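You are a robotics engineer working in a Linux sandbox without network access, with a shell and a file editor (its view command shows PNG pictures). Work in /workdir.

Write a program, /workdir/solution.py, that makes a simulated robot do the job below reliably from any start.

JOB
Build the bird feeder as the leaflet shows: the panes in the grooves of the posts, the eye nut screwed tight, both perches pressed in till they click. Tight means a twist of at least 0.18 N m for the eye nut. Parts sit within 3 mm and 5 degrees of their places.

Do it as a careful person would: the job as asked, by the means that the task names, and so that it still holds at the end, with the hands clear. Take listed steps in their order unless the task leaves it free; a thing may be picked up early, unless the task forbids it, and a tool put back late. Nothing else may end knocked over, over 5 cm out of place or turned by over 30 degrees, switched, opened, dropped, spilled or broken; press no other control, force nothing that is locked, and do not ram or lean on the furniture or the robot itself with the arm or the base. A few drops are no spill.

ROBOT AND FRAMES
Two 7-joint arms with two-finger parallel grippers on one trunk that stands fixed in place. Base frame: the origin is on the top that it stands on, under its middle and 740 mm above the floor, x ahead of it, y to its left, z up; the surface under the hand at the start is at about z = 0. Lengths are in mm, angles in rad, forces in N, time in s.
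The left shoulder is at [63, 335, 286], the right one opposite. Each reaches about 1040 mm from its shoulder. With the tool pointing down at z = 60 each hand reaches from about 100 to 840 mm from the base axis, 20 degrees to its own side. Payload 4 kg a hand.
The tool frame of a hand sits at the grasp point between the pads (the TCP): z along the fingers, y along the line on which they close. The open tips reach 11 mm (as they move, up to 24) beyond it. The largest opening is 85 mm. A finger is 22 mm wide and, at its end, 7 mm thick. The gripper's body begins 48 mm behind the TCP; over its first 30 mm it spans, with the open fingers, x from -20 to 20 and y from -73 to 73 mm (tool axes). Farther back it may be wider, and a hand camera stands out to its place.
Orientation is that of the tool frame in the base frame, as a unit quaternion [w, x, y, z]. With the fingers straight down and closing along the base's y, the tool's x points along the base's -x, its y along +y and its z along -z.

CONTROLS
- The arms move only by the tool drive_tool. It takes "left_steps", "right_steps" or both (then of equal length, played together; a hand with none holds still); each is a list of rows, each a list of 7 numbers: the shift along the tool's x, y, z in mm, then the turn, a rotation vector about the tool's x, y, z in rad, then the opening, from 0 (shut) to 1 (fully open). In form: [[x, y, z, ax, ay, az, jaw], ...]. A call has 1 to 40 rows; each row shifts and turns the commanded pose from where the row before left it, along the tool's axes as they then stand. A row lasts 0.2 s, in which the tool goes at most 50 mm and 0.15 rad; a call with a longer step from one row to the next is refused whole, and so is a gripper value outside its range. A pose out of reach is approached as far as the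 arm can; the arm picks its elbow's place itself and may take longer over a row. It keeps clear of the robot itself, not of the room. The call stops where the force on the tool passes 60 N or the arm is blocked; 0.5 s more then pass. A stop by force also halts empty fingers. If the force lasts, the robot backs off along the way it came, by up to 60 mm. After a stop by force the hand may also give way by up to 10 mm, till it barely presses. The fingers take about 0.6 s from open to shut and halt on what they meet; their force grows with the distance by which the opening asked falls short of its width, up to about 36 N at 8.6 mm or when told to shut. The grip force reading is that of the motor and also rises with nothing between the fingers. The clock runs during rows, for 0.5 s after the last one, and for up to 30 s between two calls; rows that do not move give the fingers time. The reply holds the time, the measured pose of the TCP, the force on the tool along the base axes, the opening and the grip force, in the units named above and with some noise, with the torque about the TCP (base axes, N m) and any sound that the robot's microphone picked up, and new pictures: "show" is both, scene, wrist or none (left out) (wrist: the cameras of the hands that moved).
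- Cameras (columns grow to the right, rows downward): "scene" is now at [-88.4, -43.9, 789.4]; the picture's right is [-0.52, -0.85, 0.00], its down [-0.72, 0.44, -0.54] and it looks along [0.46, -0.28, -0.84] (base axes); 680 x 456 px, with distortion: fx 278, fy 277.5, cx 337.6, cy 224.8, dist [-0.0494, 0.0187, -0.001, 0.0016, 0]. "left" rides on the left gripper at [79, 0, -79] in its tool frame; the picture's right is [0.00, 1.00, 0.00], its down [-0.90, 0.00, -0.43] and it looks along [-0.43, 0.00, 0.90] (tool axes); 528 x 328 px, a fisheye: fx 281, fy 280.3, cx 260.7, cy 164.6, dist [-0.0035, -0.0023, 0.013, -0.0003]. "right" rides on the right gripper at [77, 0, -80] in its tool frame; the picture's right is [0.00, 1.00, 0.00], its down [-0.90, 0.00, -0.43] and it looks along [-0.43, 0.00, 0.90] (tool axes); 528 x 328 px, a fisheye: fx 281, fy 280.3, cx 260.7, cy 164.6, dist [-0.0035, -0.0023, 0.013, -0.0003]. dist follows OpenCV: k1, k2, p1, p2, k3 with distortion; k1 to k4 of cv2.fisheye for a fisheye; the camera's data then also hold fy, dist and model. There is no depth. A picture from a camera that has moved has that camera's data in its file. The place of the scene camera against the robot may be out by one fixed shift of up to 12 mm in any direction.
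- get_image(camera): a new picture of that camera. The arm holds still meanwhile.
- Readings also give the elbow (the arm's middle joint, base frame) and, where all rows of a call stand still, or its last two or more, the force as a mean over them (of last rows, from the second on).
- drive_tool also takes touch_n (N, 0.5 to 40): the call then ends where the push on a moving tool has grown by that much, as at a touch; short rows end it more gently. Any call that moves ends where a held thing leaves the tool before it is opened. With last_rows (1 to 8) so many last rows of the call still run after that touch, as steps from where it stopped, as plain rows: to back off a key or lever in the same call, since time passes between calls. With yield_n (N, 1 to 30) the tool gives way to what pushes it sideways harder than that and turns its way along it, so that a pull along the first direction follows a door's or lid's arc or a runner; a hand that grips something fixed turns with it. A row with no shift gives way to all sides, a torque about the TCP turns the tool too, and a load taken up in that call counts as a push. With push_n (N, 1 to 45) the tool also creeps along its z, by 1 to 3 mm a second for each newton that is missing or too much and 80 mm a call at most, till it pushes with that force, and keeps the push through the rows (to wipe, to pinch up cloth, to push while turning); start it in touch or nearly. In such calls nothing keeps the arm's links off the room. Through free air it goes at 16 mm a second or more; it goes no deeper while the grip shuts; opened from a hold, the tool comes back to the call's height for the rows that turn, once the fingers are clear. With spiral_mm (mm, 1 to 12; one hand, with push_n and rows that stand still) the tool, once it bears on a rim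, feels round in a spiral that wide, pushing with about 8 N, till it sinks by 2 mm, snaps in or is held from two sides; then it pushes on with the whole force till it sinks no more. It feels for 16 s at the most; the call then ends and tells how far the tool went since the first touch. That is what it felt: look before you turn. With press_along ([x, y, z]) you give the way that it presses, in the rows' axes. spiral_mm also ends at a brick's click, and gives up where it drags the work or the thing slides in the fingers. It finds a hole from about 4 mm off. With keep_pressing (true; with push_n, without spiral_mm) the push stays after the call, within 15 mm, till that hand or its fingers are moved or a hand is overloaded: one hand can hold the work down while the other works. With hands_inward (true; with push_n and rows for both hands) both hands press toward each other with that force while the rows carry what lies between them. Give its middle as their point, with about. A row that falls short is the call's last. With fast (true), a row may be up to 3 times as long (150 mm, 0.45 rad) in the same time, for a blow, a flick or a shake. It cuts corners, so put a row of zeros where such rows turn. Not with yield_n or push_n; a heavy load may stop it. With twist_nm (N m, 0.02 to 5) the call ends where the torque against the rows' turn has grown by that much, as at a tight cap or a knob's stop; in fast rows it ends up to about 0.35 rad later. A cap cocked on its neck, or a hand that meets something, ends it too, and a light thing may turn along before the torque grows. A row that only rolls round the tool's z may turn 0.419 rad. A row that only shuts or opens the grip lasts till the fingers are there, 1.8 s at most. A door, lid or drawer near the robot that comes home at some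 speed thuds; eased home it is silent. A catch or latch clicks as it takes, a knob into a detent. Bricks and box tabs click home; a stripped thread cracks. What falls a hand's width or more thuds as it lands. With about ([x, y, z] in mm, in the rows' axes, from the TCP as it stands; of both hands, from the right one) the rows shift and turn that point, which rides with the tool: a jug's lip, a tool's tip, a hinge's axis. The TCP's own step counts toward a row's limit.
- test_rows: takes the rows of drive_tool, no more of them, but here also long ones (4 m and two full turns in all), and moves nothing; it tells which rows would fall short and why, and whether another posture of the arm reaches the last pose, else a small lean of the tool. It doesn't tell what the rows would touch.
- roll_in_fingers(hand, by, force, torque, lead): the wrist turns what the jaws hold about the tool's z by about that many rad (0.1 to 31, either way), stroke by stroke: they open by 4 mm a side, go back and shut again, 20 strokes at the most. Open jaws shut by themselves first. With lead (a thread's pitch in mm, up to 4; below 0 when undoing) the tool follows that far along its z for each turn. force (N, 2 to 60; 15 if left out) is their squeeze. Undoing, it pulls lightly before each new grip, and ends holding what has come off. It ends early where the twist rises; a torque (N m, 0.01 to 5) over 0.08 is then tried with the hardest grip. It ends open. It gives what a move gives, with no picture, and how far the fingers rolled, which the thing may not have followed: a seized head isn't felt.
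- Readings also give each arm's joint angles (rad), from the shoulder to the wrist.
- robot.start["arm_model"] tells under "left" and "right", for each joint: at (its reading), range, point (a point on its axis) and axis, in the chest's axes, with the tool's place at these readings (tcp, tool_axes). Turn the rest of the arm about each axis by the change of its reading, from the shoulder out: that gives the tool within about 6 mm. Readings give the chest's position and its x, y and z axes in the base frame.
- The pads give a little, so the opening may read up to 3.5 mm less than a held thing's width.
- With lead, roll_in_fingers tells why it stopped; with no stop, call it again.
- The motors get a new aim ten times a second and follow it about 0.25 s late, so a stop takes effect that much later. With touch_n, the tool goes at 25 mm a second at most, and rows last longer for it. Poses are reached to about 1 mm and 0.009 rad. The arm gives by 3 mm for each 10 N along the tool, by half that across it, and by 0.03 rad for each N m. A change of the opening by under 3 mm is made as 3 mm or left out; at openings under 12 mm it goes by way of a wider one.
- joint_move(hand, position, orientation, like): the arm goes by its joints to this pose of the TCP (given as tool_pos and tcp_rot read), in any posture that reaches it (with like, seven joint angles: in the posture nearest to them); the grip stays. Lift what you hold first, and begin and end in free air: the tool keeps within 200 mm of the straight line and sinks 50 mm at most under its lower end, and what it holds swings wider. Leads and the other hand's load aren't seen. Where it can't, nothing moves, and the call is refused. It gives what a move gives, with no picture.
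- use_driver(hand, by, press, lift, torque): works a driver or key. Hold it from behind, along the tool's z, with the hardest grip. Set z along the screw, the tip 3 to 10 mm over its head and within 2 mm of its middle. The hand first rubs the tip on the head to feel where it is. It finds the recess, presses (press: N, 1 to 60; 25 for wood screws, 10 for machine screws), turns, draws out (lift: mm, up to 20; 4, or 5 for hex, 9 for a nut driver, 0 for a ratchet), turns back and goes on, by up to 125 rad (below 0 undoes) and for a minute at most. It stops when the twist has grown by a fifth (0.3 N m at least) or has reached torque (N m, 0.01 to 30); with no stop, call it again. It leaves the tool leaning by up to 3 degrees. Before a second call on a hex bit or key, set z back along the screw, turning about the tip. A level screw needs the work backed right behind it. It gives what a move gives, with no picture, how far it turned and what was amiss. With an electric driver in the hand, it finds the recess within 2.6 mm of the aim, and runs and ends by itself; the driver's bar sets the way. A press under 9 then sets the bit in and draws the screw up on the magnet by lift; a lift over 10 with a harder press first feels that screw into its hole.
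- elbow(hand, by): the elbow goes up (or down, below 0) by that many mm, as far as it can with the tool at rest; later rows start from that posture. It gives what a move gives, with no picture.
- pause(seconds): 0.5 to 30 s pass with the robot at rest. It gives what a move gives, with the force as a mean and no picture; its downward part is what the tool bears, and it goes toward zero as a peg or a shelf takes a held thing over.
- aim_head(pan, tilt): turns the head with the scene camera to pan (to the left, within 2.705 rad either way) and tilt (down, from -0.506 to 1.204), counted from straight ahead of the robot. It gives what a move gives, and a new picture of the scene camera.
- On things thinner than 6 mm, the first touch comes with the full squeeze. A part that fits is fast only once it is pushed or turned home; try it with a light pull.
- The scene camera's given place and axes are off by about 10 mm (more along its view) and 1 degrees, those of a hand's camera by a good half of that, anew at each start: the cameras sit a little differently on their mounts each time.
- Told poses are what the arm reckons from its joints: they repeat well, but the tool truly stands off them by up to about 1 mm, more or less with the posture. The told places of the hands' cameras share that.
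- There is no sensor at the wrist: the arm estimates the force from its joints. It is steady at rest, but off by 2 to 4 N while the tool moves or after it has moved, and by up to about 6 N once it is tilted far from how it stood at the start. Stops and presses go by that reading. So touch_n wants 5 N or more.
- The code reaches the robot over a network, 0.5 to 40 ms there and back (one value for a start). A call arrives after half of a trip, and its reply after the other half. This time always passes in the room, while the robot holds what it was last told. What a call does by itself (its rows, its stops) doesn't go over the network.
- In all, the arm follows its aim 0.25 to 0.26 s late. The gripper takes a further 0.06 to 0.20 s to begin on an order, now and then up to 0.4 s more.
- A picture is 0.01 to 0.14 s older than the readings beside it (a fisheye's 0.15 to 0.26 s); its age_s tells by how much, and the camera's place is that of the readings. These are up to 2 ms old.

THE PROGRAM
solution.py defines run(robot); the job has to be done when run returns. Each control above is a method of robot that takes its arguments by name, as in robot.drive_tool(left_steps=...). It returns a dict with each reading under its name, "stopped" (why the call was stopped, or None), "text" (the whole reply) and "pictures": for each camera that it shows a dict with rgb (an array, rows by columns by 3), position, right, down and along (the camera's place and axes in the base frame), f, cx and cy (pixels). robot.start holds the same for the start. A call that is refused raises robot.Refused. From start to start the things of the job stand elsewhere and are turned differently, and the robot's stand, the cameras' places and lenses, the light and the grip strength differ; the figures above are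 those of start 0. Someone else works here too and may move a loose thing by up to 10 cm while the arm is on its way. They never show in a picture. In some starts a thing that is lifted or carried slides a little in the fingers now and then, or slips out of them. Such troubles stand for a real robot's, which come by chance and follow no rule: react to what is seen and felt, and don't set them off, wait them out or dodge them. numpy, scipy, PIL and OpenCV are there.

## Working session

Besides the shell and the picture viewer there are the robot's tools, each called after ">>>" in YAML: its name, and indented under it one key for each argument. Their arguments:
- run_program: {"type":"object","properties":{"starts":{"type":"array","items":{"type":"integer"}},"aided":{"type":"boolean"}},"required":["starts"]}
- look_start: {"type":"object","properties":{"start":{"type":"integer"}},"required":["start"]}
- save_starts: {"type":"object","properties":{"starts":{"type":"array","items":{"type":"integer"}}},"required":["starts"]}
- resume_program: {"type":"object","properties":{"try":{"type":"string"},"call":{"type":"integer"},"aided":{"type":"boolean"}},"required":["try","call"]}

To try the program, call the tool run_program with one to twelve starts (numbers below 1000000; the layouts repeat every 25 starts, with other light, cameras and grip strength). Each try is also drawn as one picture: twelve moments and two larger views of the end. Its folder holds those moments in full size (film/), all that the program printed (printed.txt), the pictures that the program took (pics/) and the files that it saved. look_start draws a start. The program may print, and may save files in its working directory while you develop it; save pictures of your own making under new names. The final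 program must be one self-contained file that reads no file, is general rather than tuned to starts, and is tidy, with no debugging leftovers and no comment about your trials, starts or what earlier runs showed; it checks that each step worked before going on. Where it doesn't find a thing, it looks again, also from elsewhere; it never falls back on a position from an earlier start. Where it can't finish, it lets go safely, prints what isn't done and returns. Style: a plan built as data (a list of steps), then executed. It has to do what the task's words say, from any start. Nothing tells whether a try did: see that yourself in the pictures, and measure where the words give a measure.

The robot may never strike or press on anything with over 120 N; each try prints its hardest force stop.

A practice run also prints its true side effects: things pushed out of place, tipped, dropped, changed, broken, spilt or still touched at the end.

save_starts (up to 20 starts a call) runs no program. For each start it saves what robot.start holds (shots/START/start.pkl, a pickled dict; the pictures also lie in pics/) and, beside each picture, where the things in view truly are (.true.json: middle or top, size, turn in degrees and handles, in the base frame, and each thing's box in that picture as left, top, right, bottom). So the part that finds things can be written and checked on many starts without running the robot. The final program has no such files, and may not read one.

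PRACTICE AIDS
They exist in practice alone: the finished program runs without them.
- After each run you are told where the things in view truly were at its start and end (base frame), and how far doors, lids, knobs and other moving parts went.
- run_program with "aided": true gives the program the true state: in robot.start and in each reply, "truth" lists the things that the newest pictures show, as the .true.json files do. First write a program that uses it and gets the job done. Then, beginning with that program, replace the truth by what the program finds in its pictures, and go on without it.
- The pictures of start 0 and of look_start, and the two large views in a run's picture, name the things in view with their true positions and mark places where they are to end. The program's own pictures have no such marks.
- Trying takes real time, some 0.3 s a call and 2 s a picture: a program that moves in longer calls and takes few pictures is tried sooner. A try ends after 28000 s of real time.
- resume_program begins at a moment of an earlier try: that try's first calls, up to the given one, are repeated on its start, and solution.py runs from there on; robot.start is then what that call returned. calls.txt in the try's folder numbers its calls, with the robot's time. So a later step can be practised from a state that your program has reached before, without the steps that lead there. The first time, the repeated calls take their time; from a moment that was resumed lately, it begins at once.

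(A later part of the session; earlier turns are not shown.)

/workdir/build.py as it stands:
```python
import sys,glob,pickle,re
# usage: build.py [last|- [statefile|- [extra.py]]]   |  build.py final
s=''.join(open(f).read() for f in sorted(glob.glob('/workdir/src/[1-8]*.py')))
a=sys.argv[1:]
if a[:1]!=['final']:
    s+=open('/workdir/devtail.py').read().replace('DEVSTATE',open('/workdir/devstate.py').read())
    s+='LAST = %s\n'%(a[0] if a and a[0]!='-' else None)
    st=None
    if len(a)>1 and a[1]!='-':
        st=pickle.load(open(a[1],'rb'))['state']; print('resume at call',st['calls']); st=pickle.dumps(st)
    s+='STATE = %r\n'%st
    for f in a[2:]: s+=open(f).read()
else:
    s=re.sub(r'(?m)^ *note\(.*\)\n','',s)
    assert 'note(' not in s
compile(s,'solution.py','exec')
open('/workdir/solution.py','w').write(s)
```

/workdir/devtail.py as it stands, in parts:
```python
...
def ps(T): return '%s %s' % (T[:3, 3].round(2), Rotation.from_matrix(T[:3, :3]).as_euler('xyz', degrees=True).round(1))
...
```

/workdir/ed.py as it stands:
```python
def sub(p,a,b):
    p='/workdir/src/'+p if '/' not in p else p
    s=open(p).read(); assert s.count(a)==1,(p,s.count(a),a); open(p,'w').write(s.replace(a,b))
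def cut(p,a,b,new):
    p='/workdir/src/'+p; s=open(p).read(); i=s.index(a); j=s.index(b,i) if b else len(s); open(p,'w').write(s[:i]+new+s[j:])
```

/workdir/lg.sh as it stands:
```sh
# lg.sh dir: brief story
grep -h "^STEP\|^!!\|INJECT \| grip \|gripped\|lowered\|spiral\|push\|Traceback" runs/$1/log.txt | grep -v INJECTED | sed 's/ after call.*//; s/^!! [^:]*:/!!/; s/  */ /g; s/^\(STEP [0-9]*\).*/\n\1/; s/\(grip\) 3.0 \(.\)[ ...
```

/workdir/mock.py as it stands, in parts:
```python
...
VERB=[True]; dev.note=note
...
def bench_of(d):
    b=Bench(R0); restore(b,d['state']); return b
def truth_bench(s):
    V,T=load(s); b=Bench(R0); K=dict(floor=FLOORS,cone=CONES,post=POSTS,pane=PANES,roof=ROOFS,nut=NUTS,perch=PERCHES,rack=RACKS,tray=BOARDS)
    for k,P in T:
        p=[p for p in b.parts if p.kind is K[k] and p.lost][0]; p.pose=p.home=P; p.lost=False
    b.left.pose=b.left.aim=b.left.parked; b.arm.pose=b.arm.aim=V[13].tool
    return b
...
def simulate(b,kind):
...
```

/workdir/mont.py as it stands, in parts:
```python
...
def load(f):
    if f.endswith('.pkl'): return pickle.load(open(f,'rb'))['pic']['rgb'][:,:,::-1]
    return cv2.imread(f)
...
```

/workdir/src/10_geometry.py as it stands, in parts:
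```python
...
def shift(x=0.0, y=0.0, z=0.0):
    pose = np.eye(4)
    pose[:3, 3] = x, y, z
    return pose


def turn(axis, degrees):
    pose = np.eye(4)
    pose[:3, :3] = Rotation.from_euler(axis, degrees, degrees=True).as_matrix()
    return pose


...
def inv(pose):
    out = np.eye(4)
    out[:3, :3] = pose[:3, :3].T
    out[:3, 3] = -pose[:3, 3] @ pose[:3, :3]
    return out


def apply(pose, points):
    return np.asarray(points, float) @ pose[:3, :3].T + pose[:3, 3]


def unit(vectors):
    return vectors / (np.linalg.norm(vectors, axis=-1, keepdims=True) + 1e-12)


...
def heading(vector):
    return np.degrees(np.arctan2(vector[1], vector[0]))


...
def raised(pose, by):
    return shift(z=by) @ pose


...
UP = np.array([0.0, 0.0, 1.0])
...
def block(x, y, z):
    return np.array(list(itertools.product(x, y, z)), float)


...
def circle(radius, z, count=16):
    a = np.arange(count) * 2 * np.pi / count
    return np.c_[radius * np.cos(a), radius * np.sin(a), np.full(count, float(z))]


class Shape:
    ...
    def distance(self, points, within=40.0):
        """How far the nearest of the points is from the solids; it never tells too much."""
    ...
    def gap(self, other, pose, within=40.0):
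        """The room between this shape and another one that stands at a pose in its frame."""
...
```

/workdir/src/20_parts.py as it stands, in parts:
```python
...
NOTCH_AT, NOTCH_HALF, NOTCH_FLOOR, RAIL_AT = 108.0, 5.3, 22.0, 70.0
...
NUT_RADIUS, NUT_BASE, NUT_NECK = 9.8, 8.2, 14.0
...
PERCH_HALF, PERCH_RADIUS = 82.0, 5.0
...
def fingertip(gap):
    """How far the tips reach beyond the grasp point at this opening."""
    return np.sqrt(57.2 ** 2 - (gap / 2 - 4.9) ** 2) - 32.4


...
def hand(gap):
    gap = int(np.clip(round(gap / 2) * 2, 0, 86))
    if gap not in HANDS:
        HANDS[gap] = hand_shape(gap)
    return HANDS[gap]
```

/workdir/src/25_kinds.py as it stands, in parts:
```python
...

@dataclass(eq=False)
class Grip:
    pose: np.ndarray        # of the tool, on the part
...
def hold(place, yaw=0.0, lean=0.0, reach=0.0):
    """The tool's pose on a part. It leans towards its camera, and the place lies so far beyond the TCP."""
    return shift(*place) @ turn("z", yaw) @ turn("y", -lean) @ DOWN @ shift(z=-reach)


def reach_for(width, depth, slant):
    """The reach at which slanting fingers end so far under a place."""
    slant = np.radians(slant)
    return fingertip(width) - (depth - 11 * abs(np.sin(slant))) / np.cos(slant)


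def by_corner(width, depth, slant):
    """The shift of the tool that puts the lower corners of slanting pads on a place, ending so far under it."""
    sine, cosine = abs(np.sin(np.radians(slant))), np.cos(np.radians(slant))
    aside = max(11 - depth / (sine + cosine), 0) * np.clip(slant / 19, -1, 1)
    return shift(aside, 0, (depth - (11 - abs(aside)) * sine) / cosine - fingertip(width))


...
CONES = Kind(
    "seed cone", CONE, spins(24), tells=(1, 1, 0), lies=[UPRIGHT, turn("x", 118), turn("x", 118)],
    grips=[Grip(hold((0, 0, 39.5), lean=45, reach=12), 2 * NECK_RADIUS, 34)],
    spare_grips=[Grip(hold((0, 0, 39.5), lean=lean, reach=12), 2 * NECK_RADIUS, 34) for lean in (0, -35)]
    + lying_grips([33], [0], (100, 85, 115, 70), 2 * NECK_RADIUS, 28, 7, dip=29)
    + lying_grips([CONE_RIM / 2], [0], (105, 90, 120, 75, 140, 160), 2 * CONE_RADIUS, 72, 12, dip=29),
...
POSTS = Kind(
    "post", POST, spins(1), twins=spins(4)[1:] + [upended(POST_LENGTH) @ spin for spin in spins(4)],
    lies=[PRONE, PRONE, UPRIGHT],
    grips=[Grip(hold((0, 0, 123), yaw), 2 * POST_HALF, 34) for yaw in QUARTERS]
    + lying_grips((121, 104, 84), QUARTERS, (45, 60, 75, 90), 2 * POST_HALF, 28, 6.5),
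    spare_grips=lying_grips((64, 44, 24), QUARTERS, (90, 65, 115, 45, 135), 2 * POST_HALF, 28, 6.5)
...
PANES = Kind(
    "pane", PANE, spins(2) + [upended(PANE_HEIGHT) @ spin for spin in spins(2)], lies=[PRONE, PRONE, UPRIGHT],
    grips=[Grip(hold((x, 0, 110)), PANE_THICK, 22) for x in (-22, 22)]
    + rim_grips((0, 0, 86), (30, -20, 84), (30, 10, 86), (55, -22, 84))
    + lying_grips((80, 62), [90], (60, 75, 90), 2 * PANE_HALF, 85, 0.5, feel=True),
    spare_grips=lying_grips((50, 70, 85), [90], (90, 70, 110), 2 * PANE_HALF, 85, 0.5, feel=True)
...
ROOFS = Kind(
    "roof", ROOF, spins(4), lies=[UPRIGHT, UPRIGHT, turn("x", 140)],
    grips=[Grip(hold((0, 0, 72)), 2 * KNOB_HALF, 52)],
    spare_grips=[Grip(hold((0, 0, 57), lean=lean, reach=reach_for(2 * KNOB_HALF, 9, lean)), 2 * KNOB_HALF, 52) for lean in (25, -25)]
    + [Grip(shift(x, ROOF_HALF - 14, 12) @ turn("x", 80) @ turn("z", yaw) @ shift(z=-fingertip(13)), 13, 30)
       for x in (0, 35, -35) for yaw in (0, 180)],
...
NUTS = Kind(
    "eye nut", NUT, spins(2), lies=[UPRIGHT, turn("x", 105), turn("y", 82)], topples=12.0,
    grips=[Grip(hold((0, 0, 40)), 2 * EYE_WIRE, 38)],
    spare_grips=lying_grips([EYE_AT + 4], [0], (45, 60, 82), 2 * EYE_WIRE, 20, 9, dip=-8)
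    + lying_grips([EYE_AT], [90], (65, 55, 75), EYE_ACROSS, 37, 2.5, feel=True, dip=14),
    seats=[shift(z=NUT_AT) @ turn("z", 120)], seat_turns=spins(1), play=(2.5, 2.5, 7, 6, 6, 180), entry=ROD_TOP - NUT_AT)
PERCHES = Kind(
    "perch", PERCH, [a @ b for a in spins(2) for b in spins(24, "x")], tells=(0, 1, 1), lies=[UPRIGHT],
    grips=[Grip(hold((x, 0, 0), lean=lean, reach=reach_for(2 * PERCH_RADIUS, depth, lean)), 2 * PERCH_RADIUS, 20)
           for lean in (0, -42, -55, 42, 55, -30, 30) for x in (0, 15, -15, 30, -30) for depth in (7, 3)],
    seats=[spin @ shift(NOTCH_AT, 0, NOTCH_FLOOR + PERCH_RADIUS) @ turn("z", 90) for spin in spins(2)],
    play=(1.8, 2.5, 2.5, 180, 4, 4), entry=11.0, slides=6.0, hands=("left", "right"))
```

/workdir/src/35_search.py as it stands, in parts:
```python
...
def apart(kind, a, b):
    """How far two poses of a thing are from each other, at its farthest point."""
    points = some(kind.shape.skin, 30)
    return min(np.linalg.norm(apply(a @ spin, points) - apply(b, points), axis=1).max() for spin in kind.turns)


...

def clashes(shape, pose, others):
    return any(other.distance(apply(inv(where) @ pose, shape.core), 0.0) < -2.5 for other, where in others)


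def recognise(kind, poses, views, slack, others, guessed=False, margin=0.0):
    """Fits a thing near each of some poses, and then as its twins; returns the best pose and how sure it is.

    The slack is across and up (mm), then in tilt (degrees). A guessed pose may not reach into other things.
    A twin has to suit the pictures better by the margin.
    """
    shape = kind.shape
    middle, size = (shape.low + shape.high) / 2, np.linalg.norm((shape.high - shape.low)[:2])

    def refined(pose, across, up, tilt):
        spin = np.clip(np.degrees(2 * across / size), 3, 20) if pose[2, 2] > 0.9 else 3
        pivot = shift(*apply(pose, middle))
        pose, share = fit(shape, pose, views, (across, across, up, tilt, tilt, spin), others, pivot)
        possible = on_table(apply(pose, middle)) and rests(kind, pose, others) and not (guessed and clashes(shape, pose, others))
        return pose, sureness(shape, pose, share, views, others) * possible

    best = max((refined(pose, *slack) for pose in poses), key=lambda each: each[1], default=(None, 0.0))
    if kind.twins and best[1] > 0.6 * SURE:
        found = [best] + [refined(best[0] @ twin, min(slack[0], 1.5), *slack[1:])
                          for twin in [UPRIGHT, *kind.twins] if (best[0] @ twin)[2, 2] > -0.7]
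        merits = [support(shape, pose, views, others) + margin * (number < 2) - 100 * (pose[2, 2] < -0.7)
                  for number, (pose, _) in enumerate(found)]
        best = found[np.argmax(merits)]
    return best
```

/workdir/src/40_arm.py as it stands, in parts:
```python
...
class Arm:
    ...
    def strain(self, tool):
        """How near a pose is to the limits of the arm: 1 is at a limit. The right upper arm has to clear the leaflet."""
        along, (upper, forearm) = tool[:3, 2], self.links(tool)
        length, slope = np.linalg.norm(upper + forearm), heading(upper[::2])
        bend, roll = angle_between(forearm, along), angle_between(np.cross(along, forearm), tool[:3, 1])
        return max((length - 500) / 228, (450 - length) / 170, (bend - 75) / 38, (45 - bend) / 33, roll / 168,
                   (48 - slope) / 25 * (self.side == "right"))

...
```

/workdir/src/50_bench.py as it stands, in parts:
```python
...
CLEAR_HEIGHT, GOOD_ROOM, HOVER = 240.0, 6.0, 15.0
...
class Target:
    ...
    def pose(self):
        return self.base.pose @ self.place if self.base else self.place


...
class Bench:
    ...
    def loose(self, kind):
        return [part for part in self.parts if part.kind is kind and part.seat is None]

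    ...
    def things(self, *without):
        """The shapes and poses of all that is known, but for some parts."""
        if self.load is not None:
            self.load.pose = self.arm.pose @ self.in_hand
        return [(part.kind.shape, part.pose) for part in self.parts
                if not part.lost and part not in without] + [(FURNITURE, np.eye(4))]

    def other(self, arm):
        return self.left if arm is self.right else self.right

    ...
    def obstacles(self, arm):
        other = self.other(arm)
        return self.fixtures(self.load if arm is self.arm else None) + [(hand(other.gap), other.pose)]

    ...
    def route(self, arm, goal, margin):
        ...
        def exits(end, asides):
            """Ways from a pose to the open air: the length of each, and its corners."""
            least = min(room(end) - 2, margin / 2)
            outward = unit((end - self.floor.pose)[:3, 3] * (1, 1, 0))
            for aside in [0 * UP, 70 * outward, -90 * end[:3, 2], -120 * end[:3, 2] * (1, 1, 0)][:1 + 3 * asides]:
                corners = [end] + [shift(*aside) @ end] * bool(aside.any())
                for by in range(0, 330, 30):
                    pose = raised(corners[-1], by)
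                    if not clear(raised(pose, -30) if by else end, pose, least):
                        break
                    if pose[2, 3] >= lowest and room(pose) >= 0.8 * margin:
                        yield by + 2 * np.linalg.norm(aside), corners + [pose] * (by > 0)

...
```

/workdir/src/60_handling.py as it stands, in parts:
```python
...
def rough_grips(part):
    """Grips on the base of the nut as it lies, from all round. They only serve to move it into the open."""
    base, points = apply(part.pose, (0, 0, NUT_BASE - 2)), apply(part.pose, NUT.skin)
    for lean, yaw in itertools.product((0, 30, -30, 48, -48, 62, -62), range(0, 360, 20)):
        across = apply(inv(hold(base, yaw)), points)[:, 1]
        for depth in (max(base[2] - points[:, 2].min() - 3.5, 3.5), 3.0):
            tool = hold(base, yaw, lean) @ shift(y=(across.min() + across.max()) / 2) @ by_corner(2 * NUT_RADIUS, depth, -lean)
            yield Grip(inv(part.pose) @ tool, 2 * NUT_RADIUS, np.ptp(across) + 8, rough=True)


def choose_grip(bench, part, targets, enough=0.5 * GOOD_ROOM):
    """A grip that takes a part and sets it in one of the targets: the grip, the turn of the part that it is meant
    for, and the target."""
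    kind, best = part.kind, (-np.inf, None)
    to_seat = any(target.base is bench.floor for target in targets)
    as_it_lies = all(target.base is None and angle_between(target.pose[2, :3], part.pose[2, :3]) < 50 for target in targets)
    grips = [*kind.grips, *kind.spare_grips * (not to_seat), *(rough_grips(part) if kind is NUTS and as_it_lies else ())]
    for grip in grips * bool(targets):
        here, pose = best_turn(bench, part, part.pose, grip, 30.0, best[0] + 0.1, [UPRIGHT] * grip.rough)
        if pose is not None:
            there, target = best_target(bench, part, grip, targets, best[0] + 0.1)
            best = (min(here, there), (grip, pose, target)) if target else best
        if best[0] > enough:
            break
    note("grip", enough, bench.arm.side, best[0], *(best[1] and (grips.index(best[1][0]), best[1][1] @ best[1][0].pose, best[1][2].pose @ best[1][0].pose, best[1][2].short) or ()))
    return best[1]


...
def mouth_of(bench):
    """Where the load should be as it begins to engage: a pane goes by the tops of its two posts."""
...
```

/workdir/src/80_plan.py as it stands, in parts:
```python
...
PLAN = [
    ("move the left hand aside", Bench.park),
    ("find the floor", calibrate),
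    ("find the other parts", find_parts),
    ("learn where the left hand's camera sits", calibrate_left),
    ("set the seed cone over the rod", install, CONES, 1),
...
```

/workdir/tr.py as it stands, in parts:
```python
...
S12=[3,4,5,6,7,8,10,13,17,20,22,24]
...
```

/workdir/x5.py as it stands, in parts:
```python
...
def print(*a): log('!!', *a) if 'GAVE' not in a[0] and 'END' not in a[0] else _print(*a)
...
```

```bash
cd /workdir && sh lg.sh 031_start1 1800
```

```text
;STEP 13;grip r 5.83 0;gripped 34.0;lowered 0.94
STEP 14;grip r 6.0 0;gripped 5.5;INJECT eye nut 2 27 [505.53 -67.97 61.91] [ 0. -0.3 -107.8];6 nogrip;grip r 3.58 80;gripped 0.0;!! the fingers missed the eye nut;6 nogrip;grip r 4.74 76;gripped 21.6;2 nogrip;grip r 3.22 10;gripped 27.6;!! the part slipped out of the fingers;6 nogrip;grip r 3.52 30;gripped 14.4;2 nogrip;grip r 2.45 7;gripped 27.6;grip r 6.0 0;gripped 5.5;INJECT eye nut 9 27 [515.12 -56.72 115.82] [ -0. -0.5 -173.3];grip r 5.99 0;gripped 5.5;INJECT eye nut 17 29 [ 536.54 -192.62 246.18] [ 0. -0.1 139.9];6 nogrip;grip r 3.67 14;gripped 14.8;2 nogrip;grip r 2.83 7;gripped 27.6;grip r 6.0 0;gripped 5.5;INJECT eye nut 9 28 [515.84 -56.6 116.59] [ 0.1 -0.3 -173.9];grip r 5.97 0;gripped 5.5
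STEP 15
STEP 16;grip l 4.8 0;gripped 9.6;INJECT perch 17 48 [510.57 -97.93 187.09] [-17. -1.2 91.4];grip l -2.36 31;gripped 10.0;11 !! no clear way for the left hand;!! GAVE UP at 16 lay perch 1 in its notches;12 !! no clear way for the left hand;
```

```bash
cd /workdir && export OMP_NUM_THREADS=1 && grep -v "grip 0.0\|-inf" runs/031_start1/log.txt | sed -n '/INJECT perch/,$p' | grep -v "board" | head -16 | cut -c1-170; grep -B6 -A3 "slipped" runs/031_start1/log.txt | grep -v "grip 0.0\|-inf" | cut -c1-200; grep -B5 -m1 "gripped 0.0" runs/031_start1/log.txt | cut -c1-200
```

```text
INJECT perch 17 48 [510.57 -97.93 187.09] [-17.   -1.2  91.4]
!! lay perch 1 in its notches: INJECTED
   seen perch v[137, 138, 139] 0.02 moved [-141.16  120.2  -127.84] [2.  1.2 2.5] -> [ 436.52 -237.58   26.68] [ -0.   -0.6 -86.4]
   seen perch v[137, 138, 139] 0.86 moved [ -45.83  113.47 -155.15] [  1.   19.9 -62.6] -> [ 448.52 -141.42    4.59] [-0.5  0.6 25.8]
   seen perch v[140, 141, 142] 0.94 moved [0.3  0.54 0.56] [-0.  -0.4  0.1] -> [ 448.5  -140.68    4.98] [-15.5   0.2  26. ]
   grip 3.0 left -2.36 31 [ 466.93 -131.49   27.71] [179.3  42.2  25.5] [ 422.05 -220.48   46.88] [142.2  35.4  70.3] 0.0
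   seen perch v[143] 0.94 moved [ 0.26 -0.11 -0.13] [-0.   0.5 -0. ] -> [ 448.23 -140.7     4.85] [   0.5    0.3 -154. ]
   gripped 10.0 [-0.62  0.43  0.75]
!! lay perch 1 in its notches: no clear way for the left hand
!! lay perch 1 in its notches: no clear way for the left hand
!! lay perch 1 in its notches: no clear way for the left hand
!! lay perch 1 in its notches: no clear way for the left hand
!! lay perch 1 in its notches: no clear way for the left hand
!! lay perch 1 in its notches: no clear way for the left hand
!! lay perch 1 in its notches: no clear way for the left hand
!! lay perch 1 in its notches: no clear way for the left hand
   grip 3.0 right 3.22 10 [ 555.19 -749.15   28.75] [-178.5  -47.6   40.9] [480.78  65.72  38.47] [179.9  55.  132. ] 0.0
   seen eye nut v[85] 0.89 moved [-0.35  0.07 -0.19] [-0.6  0.3  0. ] -> [ 581.19 -725.82   12.32] [-103.1   -1.1  131.7]
   gripped 27.6 [ 0.04 -0.37  2.71]
      [296 t627] stopped in row 14 (right hand): the held thing left the tool; the commanded pose is now the measured one
!! start the eye nut on the rod: the part slipped out of the fingers
   seen board with the rack v[86, 87, 88] 0.95 moved [ 0.34  0.13 -0.11] [-0.1 -0.2 -0.1] -> [ 529.75 -515.64    0.29] [-0.1 -0.1  0.1]
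   seen eye nut: none
   seen eye nut v[86, 87, 88] 0.82 moved [ 37.58 196.55  92.66] [-161.6   60.6   -7.6] -> [ 544.37 -626.06   21.15] [106.4 -12.8 147.1]
   grip 0.0 right -inf
   grip 0.0 left -inf
   grip 0.0 right -0.77 11 [ 574.68 -729.34   29.01] [180.   30.   61.3] [ 569.51 -715.21   28.52] [180.  -63.  -88.7] 0.0
   grip 3.0 right 3.58 80 [514.01 -95.1   39.6 ] [180.  30. 120.] [ 576.57 -721.51   32.89] [-178.9   40.5   73.5] 0.0
   seen eye nut v[70] 0.64 moved [-0.46 -0.18 -0.3 ] [-0.1  1.1 -0.5] -> [520.01 -89.7   18.35] [114.3   4.7   0.1]
   gripped 0.0 [ 0.27  0.01 -1.32]
```

```bash
cd /workdir && export OMP_NUM_THREADS=1 && ls runs/031_start1/v14*.pkl; cat > t19.py <<'E'
from mock import *
from why import why
b=bench_of(lv('031_start1',144).d); arm=b.arm; O=b.obstacles(arm); goal=raised(mouth_of(b),HOVER)@inv(b.in_hand)
N={id(p.kind.shape):p.kind.name[:5] for p in b.parts}
def who(T):
    return min([(s.gap(o,inv(P0)@P,20),n,N.get(id(o),'furn')) for o,P in O for s,P0,n in ((hand(arm.gap),T,'hand'),(b.load.kind.shape,T@b.in_hand,'load'))])
for end in (arm.aim,goal):
    print(ps(end))
    outward=unit((end-b.floor.pose)[:3,3]*(1,1,0))
    for aside in [0*UP,70*outward,-90*end[:3,2],-120*end[:3,2]*(1,1,0)]:
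        print('  ',' | '.join('%.2f %.0f%s%s'%(arm.strain(T),*who(T)) for by in range(0,240,30) for T in [raised(shift(*aside)@end,by)]))
E
python3 t19.py
```

```text
runs/031_start1/v140.pkl
runs/031_start1/v141.pkl
runs/031_start1/v142.pkl
runs/031_start1/v143.pkl
runs/031_start1/v144.pkl
[ 466.19 -131.74   57.71] rpy [179.37  41.79  25.58]
   0.86 1handroof | 0.87 -13handroof | 0.88 -6handroof | 0.89 1handroof | 0.91 10handroof | 0.94 20handboard | 0.97 20handboard | 1.10 20handboard
   0.58 -6loadfurn | 0.58 9loadfurn | 0.59 20handboard | 0.61 20handboard | 0.63 20handboard | 0.66 20handboard | 0.69 20handboard | 0.74 20handboard
   1.02 14handroof | 1.16 12loadroof | 1.20 20handboard | 1.25 20handboard | 1.29 20handboard | 1.34 20handboard | 1.38 20handboard | 1.42 20handboard
   1.06 11handroof | 1.07 8handroof | 1.11 18handroof | 1.16 12loadroof | 1.21 16loadroof | 1.26 20handboard | 1.30 20handboard | 1.34 20handboard
[ 422.2  -221.43   72.75] rpy [142.06  35.61  70.11]
   0.45 1handroof | 0.58 6handroof | 0.71 12handroof | 0.85 12handroof | 0.99 20handboard | 1.14 20handboard | 1.29 20handboard | 1.28 20handboard
   0.39 -33handfurn | 0.40 -17handfurn | 0.55 -1handfurn | 0.69 15handfurn | 0.84 20handboard | 0.99 20handboard | 1.12 20handboard | 1.17 20handboard
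   0.55 20handboard | 0.60 20handboard | 0.77 20handboard | 0.94 20handboard | 1.12 20handboard | 1.30 20handboard | 1.26 20handboard | 1.08 20handboard
   0.70 -16handfurn | 0.70 -0handfurn | 0.69 15handfurn | 0.66 20handboard | 0.71 20handboard | 0.90 20handboard | 1.09 20handboard | 1.27 20handboard
```

```bash
cd /workdir && export OMP_NUM_THREADS=1 && python3 - <<'E'
from ed import *
sub('50_bench.py','''            outward = unit((end - self.floor.pose)[:3, 3] * (1, 1, 0))
            for aside in [0 * UP, 70 * outward, -90 * end[:3, 2], -120 * end[:3, 2] * (1, 1, 0)][:1 + 3 * asides]:
''','''            outward = turn("z", heading((end - self.floor.pose)[:3, 3]))
            for aside in [0 * UP] + [-45 * end[:3, 2], -90 * end[:3, 2], *apply(outward, circle(70, 0, 10))] * asides:
''')
cut('60_handling.py','    for lean, yaw in itertools.product((0, 30, -30, 48','def choose_grip','''    across = {yaw: apply(inv(hold(base, yaw)), points)[:, 1] for yaw in range(0, 360, 15)}
    depth = max(base[2] - points[:, 2].min() - 3.5, 3.0)
    for yaw, lean in sorted(itertools.product(across, (0, 30, -30, 48, -48, 62, -62)),
                            key=lambda way: abs(hold(base, way[0])[:3, 1] @ part.pose[:3, 2]) + abs(way[1]) / 150):
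        for deep in (depth, 3.0):
            tool = hold(base, yaw, lean) @ shift(y=(across[yaw].min() + across[yaw].max()) / 2)
            tool = tool @ by_corner(2 * NUT_RADIUS, deep, -lean)
            yield Grip(inv(part.pose) @ tool, 2 * NUT_RADIUS, np.ptp(across[yaw]) + 8, rough=True)


''')
E
echo 'r=b.route(arm,goal,14.0); print([ps(x) for x in r])' >> t19.py; python3 t19.py | tail -1; python3 mock.py;  python3 m4.py nut;  python3 m4.py perch
```

```text
['[464.39 -61.76  57.71] rpy [179.37  41.79  25.58]', '[ 384.23 -163.74  130.46] rpy [142.06  35.61  70.11]', '[ 422.2  -221.43   72.75] rpy [142.06  35.61  70.11]']
3 r0 r0 r1 r0 r0 r0 r0 r0 r0 r0 r0 l23 l45 17s
4 r0 r0 r1 r0 r0 r0 r0 r0 r0 r0 r0 l16 l26 19s
5 r0 r0 r1 r0 r0 r0 r0 r0 r0 r0 r0 l0 l23 10s
6 r0 r0 r1 r0 r0 r0 r0 r0 r0 r0 r0 l23 l45 18s
7 r0 r0 r1 r0 r0 r0 r0 r0 r0 r0 r0 l0 l23 9s
8 r0 r0 r1 r0 r0 r0 r0 r0 r0 r0 r0 l23 l45 16s
10 r0 r0 r1 r0 r0 r0 r0 r0 r0 r0 r0 l0 l17 7s
13 r0 r0 r1 r0 r0 r0 r0 r0 r0 r0 r0 l0 l23 12s
17 r0 r0 r1 r0 r0 r0 r0 r0 r0 r0 r0 l0 l23 9s
20 r0 r0 r1 r0 r0 r0 r0 r0 r0 r0 r0 l23 l45 16s
22 r0 r0 r1 r0 r0 r0 r0 r0 r0 r0 r0 l1 l23 13s
24 r0 r0 r1 r0 r0 r0 r0 r0 r0 r0 r0 l0 l26 12s
nut 36 {'turnr homer seatr': 10, 'turnl lay_r seatr': 1, 'turnr lay_r seatr': 6, 'seatr': 5, 'homer seatr': 8, 'homel seatr': 1, 'turnl homer seatr': 1, 'NOGRIP': 1, 'lay_l homer seatr': 2, 'lay_r seatr': 1} tmax 11
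   NOGRIP 381 m[482, -186, 11] tilt 84 hd -150 ny 101
Still running in the background as job /tmp/bash_jobs.1000/ab4e71591c5a (pid 4067).
```

```bash
cd /workdir && sleep 100; tail -4 /tmp/bash_jobs.1000/ab4e71591c5a/stdout; cat > x5a.py <<'E'
SEED = 4; ODDS = {'perch': 4}
PLAN[15] = ("skip", lambda b: None)
E
python3 build.py - runs/023_start1/s13.pkl x5.py x5a.py
```

```text
   NOGRIP 381 m[482, -186, 11] tilt 84 hd -150 ny 101
perch 72 {'seatl': 44, 'homer seatl': 4, 'homel seatl': 14, 'seatr': 8, 'homelNOROUTE seatl': 1, 'NOGRIP': 1} tmax 53
   home:l1NOROUTE seat:l45 154 m[422, -139, 32] tilt 71 hd -60 ny 49
   NOGRIP 347 m[371, -172, 5] tilt 90 hd 83 ny 15
resume at call 199
```

>>> resume_program:
  try: "023_start1"
  call: 199
  aided: true

```text
start 1: the program ran to its end; ended at 1449 s after 318 calls; force stops 0; side effects: none; picture: runs/032_start1/film.png
truly, at the start (base frame, mm): bird feeder floor middle [543.0, -229.0, 101.0], turned 95.0 degrees; seed cone middle [637.0, -48.0, 28.0], turned 87.0 degrees; grooved post middle [635.0, -613.0, 76.0], turned 90.0 degrees; feeder pane middle [432.0, -453.0, 58.0], turned 90.0 degrees; grooved post middle [635.0, -548.0, 76.0], turned 90.0 degrees; feeder pane middle [432.0, -577.0, 58.0], turned 90.0 degrees; grooved post middle [635.0, -483.0, 76.0], turned 180.0 degrees; feeder pane middle [532.0, -453.0, 58.0], turned 90.0 degrees; grooved post middle [635.0, -418.0, 76.0], turned 0.0 degrees; feeder pane middle [532.0, -577.0, 58.0], turned 90.0 degrees; feeder roof middle [480.0, 90.0, 42.0], turned 87.0 degrees; eye nut middle [502.0, -51.0, 27.0], turned 87.0 degrees; round perch middle [610.0, 88.0, 21.0], turned 87.0 degrees; round perch middle [660.0, 85.0, 21.0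], turned 87.0 degrees; leaflet middle [255.0, -225.0, 133.0], turned 89.0 degrees; cream parts board middle [537.0, 47.0, 11.0], turned 87.0 degrees
truly, at the end (base frame, mm): bird feeder floor middle [543.0, -231.0, 101.0], turned 95.0 degrees; seed cone middle [543.0, -231.0, 38.0], turned -160.0 degrees; grooved post middle [500.0, -280.0, 68.0], turned 4.0 degrees; feeder pane middle [588.0, -228.0, 80.0], turned -86.0 degrees; grooved post middle [592.0, -273.0, 68.0], turned 95.0 degrees; feeder pane middle [546.0, -277.0, 80.0], turned -176.0 degrees; grooved post middle [585.0, -181.0, 68.0], turned -175.0 degrees; feeder pane middle [538.0, -185.0, 80.0], turned -176.0 degrees; grooved post middle [493.0, -188.0, 68.0], turned -85.0 degrees; feeder pane middle [497.0, -234.0, 80.0], turned 95.0 degrees; feeder roof middle [543.0, -230.0, 161.0], turned 95.0 degrees; eye nut middle [543.0, -231.0, 220.0], turned -90.0 degrees; round perch middle [648.0, -194.0, 20.0], turned 94.0 degrees; round perch middle [554.0, -84.0, 13.0], turned -3.0 degrees; scrap tray middle [280.0, 315.0, 23.0], turned 90.0 degrees; teal t-shirt middle [264.0, -746.0, 44.0], its own corners (two of the hem, then the upper outer ends) [[257.0, -748.0, 33.0], [251.0, -743.0, 7.0], [325.0, -756.0, 6.0], [181.0, -777.0, 6.0]], the middle of its top edge [262.0, -804.0, 7.0], 15% lying open
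GAVE UP at 16 lay perch 1 in its notches
```

```bash
cd /workdir && sh lg.sh 032_start1 1800; tail -3 /tmp/bash_jobs.1000/ab4e71591c5a/stdout
```

```text
;STEP 13;grip r 5.83 0;gripped 34.0;lowered 0.8
STEP 14;grip r 6.0 0;gripped 5.5
STEP 15
STEP 16;grip l 4.12 0;gripped 9.6;INJECT perch 30 48 [ 436.39 -239.72 293.75] [-29.8 -0.1 94.9];grip l 1.58 49;gripped 10.0;INJECT perch 53 59 [ 647.31 -185.19 91.78] [ -0.2 0. -85.4];8 nogrip;grip l 4.57 1;gripped 9.6;INJECT perch 16 50 [547.6 -76.78 171.13] [ -1. 14.8 -179.3];16 nogrip;!! no grip fits the perch;8 nogrip;grip l 4.99 0;!! the perch is not where it was seen;16 nogrip;!! no grip fits the perch;16 nogrip;!! no grip fits the perch;8 nogrip;grip l 0.87 7;grip l 0.8 7;gripped 10.0;INJECT perch 3 48 [555.21 -83.49 81.31] [ 3.5 -0.8 176.6];16 nogrip;!! no grip fits the perch;grip l 5.06 0;!! the perch is not where it was seen;16 nogrip;!! no grip fits the perch;16 nogrip;!! no grip fits the perch;!! GAVE UP at 16 lay perch 1 in its notches;

perch 72 {'seatl': 44, 'homer seatl': 4, 'homel seatl': 14, 'seatr': 8, 'homelNOROUTE seatl': 1, 'NOGRIP': 1} tmax 53
   home:l1NOROUTE seat:l45 154 m[422, -139, 32] tilt 71 hd -60 ny 49
   NOGRIP 347 m[371, -172, 5] tilt 90 hd 83 ny 15
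```

```bash
cd /workdir && export OMP_NUM_THREADS=1 && grep -v "grip 0.0\|-inf" runs/032_start1/log.txt | sed -n '/INJECT perch 53/,$p' | grep -v "board\|seen floor" | head -42 | cut -c1-130 | sed 's/moved .* ->//'
```

```text
INJECT perch 53 59 [ 647.31 -185.19   91.78] [ -0.2   0.  -85.4]
!! lay perch 1 in its notches: INJECTED
   seen perch v[74, 75, 76] 0.53  [ 653.75 -224.35   27.43] [ 0.1 -0.1 97.7]
   elbow 22.25 6.28 [ 577.4 -141.4  319.2] [-180.    -3.6  134.6] [ 576.74 -141.1   319.12] [-180.    -3.5  134.5]
   elbow 9.74 3.98 [ 664.7 -228.5  166. ] [-179.9  -15.4  160.1] [ 664.4 -229.   166. ] [-179.9  -15.4  160.1]
   seen perch v[77, 78, 79] 0.97  [ 647.41 -193.73   20.5 ] [ 26.8 -10.9  94.6]
   elbow 16.18 6.04 [ 663.2 -216.9  166.8] [ 179.9  -15.4 -140.1] [ 663.01 -216.52  166.33] [ 180.   -15.4 -140. ]
   grip 3.0 left 4.57 1 [660.58  85.51  41.52] [-180.    -0.1   87.2] [ 424.59 -240.94   46.76] [-150.1   -0.2  -85.3] 0.0
   seen perch v[80] 0.95  [660.14  85.28  19.88] [  0.   -0.4 -93.1]
   gripped 9.6 [-0.15 -0.64  0.48]
INJECT perch 16 50 [547.6  -76.78 171.13] [  -1.    14.8 -179.3]
!! lay perch 1 in its notches: INJECTED
   seen perch v[81, 82, 83] 0.66  [ 651.71 -222.1    26.75] [ 0.1  0.6 96.5]
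   seen perch v[84, 85, 86] 0.56  [ 648.65 -222.02   23.36] [-14.9  -1.6  93.3]
   elbow 12.79 7.82 [ 660.  -214.9  165.1] [-180.   -15.7 -139.7] [ 660.77 -214.37  165.14] [ 180.   -15.6 -139.7]
!! lay perch 1 in its notches: no grip fits the perch
   seen perch v[87, 88, 89] 0.88  [ 647.47 -194.18   20.71] [  3.2  11.1 -85.4]
   elbow 8.08 4.45 [ 658.  -198.3  158.7] [-180.   -15.8  162.9] [ 658.88 -197.83  159.04] [-180.   -15.6  163. ]
   seen perch v[90, 91, 92] 0.95  [ 647.4  -193.88   20.7 ] [  3.2  10.9 -85.5]
   seen perch v[87, 88, 89] 0.60  [ 651.02 -219.96   21.73] [-14.9  -2.6  97.4]
   elbow 22.44 4.68 [ 637.9 -257.2  215.6] [ 179.7   -3.4 -109.4] [ 637.9  -257.18  215.31] [ 179.9   -3.5 -109.4]
   seen perch v[93, 94, 95] 0.64  [ 624.59 -115.66   62.62] [  -2.   -49.  -100.8]
   grip 3.0 left 4.99 0 [ 623.1  -102.05   73.99] [167.   49.   79.2] [ 426.26 -240.63   42.94] [-150.1   -0.1  -85.3] 0.0
   seen perch v[96] 0.04  [ 625.22 -114.21   62.53] [  13.   -48.9 -100.3]
   seen perch v[97] 0.16  [ 624.46 -115.78   62.62] [  13.   -49.1 -100.5]
   seen perch v[98] 0.06  [ 625.03 -115.57   62.63] [  13.4  -48.9 -103. ]
!! lay perch 1 in its notches: the perch is not where it was seen
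   seen perch v[99, 100, 101] 0.90  [ 647.81 -194.2    21.05] [  3.2  10.9 -85.4]
   seen perch v[99, 100, 101] 0.51  [ 648.17 -221.6    26.04] [ 0.1  0.5 92.6]
   elbow 10.0 3.22 [571.6 -76.5 249.2] [-179.9   -3.6  141. ] [571.85 -76.67 249.16] [-180.    -3.5  141. ]
   seen perch v[102, 103, 104] 0.66  [ 648.27 -217.65   24.  ] [ -0.1   1.4 -86.8]
!! lay perch 1 in its notches: no grip fits the perch
   seen perch v[105, 106, 107] 0.89  [ 647.84 -194.34   21.  ] [  3.2  11.6 -85.8]
   elbow 9.16 2.31 [ 659.6 -197.6  159.5] [-179.9  -15.7  162.9] [ 659.36 -197.8   159.33] [-180.   -15.6  163. ]
   seen perch v[108, 109, 110] 0.94  [ 647.57 -193.57   20.72] [  3.3  10.7 -85.3]
   seen perch v[105, 106, 107] 0.69  [ 650.82 -217.07   21.96] [ -0.1   2.6 -83.2]
   elbow 26.23 6.96 [ 637.8 -254.5  216.3] [-179.9   -3.4 -109.1] [ 637.78 -254.47  215.8 ] [-180.    -3.5 -109.1]
   seen perch v[111, 112, 113] 0.44  [ 624.92 -129.26   69.33] [-156.6  -49.7  
   seen perch v[105, 106, 107] 0.64  [552.7  -85.26  12.98] [-110.    -1.8   -3
   seen perch v[114, 115, 116] 0.76  [553.92 -74.44  11.53] [   3.4    0.7 -178.9]
!! lay perch 1 in its notches: no grip fits the perch
   seen perch v[117, 118, 119] 0.91  [ 647.62 -194.01   21.2 ] [  3.3  11.3 -85.7]
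```

```bash
cd /workdir && export OMP_NUM_THREADS=1 && python3 - <<'E'
from ed import *
sub('35_search.py','''def clashes(shape, pose, others):
    return any(other.distance(apply(inv(where) @ pose, shape.core), 0.0) < -2.5 for other, where in others)
''','''def clashes(shape, pose, others):
    return any(other.distance(apply(inv(where) @ pose, shape.core), 0.0) < -2.5 for other, where in others)
''')
sub('35_search.py','''A guessed pose may not reach into other things.
    A twin has to suit the pictures better by the margin.
    """
    shape = kind.shape
''','''A pose may not reach into things of the same kind,
    nor a guessed one into any. A twin has to suit the pictures better by the margin.
    """
    shape = kind.shape
    solid = [other for other in others if guessed or other[0] is shape]
''')
sub('35_search.py','not (guessed and clashes(shape, pose, others))','not clashes(shape, pose, solid)')
cut('25_kinds.py','    grips=[Grip(hold((x, 0, 0), lean=lean','    seats=[spin @ shift(NOTCH_AT','''    grips=bar_grips((0, -42, -55, 42, 55, -30, 30), (0, 15, -15, 30, -30), (7, 3)),
    spare_grips=bar_grips((0, 25, -25, 50, -50, 75, -75), (50, -50, 72, -72), (3,)),
''')
sub('25_kinds.py','''@dataclass(eq=False)
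class Kind:''','''def bar_grips(leans, places, depths):
    """Grips across a perch."""
    return [Grip(hold((x, 0, 0), lean=lean, reach=reach_for(2 * PERCH_RADIUS, depth, lean)), 2 * PERCH_RADIUS, 20)
            for lean, x, depth in itertools.product(leans, places, depths)]


@dataclass(eq=False)
class Kind:''')
E
cat > t20.py <<'E'
from mock import *
VERB[0]=False
b=bench_of(lv(sys.argv[1],int(sys.argv[2])).d); kind=globals()[sys.argv[3]]; b.load=None
for p in b.loose(kind):
    if apart(kind,p.pose,p.home)<5: p.pose=p.home
    p.lost=False
os.environ['ORDER']='B'
for _ in range(4):
    if b.loose(kind): t=time.time(); print(simulate(b,kind),round(time.time()-t))
E
python3 t20.py 032_start1 80 PERCHES; python3 - <<'E'
from mock import *
for g in PERCHES.spare_grips[2::4]: print(apply(g.pose,block((-11,11),(0,),(fingertip(10),fingertip(10)-38))).round()[:,::2].tolist())
E
```

```text
(False, 'home:l77') 5
(False, 'seat:l0') 1
(True, 'seat:l23') 4
[[83.0, -3.0], [83.0, 35.0], [61.0, -3.0], [61.0, 35.0]]
[[81.0, 6.0], [65.0, 41.0], [61.0, -3.0], [45.0, 31.0]]
[[83.0, -3.0], [99.0, 31.0], [63.0, 6.0], [79.0, 41.0]]
[[73.0, 14.0], [43.0, 38.0], [58.0, -3.0], [29.0, 21.0]]
[[86.0, -3.0], [115.0, 21.0], [71.0, 14.0], [101.0, 38.0]]
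[[46.0, 18.0], [10.0, 28.0], [41.0, -3.0], [4.0, 7.0]]
[[103.0, -3.0], [140.0, 7.0], [98.0, 18.0], [134.0, 28.0]]
```

```bash
cd /workdir && export OMP_NUM_THREADS=1 && cat > t21.py <<'E'
from mock import *
import dev
def one(s):
    b=truth_bench(s); o=[]
    for kind in (CONES,POSTS,PANES,ROOFS,NUTS):
        for p,seat in zip(b.loose(kind),kind.seats): p.seat=seat; p.pose=b.floor.pose@seat
    dev.note=lambda w,*a: o.append('%s%s %.1f'%(a[1][0],a[3] if len(a)>3 else '',a[2])) if w=='grip' else 0
    t=time.time(); r=[simulate(b,PERCHES)[1] for _ in range(2)]
    return '%d %s %s %.0fs'%(s,o,[x[8:] for x in r],time.time()-t)
from multiprocessing import Pool
print('\n'.join(Pool(2).map(one,S12,1)))
E
python3 t21.py > /tmp/a; python3 - <<'E'
from ed import *
sub('25_kinds.py','''Grip(hold((x, 0, 0), lean=lean, reach=reach_for(2 * PERCH_RADIUS, depth, lean)), 2 * PERCH_RADIUS, 20)''','''Grip(hold((x, 0, 0), lean=lean) @ by_corner(2 * PERCH_RADIUS, depth, -lean), 2 * PERCH_RADIUS, 20)''')
E
python3 t21.py > /tmp/b; paste /tmp/a /tmp/b
```

```text
3 ['l23 3.2', 'l45 4.6'] ['', ''] 13s	3 ['l27 3.2', 'l49 4.6'] ['', ''] 17s
4 ['l16 3.7', 'l26 -2.4'] ['', ''] 14s	4 ['l17 3.0', 'l26 -2.4'] ['', ''] 14s
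5 ['l0 5.1', 'l23 3.4'] ['', ''] 5s	5 ['l0 5.1', 'l27 3.4'] ['', ''] 5s
6 ['l23 3.0', 'l45 4.6'] ['', ''] 13s	6 ['l27 3.0', 'l49 4.6'] ['', ''] 15s
7 ['l0 5.0', 'l23 3.4'] ['', ''] 5s	7 ['l0 5.0', 'l27 3.4'] ['', ''] 5s
8 ['l23 3.1', 'l45 4.6'] ['', ''] 12s	8 ['l27 3.1', 'l49 4.6'] ['', ''] 13s
10 ['l0 4.3', 'l17 3.2'] ['', ''] 3s	10 ['l0 4.3', 'l27 3.6'] ['', ''] 10s
13 ['l0 4.0', 'l23 2.0'] ['', ''] 8s	13 ['l0 4.0', 'l27 2.0'] ['', ''] 6s
17 ['l0 4.1', 'l23 3.2'] ['', ''] 5s	17 ['l0 4.1', 'l27 3.2'] ['', ''] 6s
20 ['l23 3.0', 'l45 4.6'] ['', ''] 17s	20 ['l27 3.0', 'l49 4.6'] ['', ''] 14s
22 ['l1 2.9', 'l23 3.8'] ['', ''] 6s	22 ['l1 2.9', 'l27 3.8'] ['', ''] 9s
24 ['l0 5.2', 'l26 -1.6'] ['', ''] 7s	24 ['l0 5.2', 'l26 -1.7'] ['', ''] 9s
```

```bash
cd /workdir; python3 build.py
```

```text
(no output)
```

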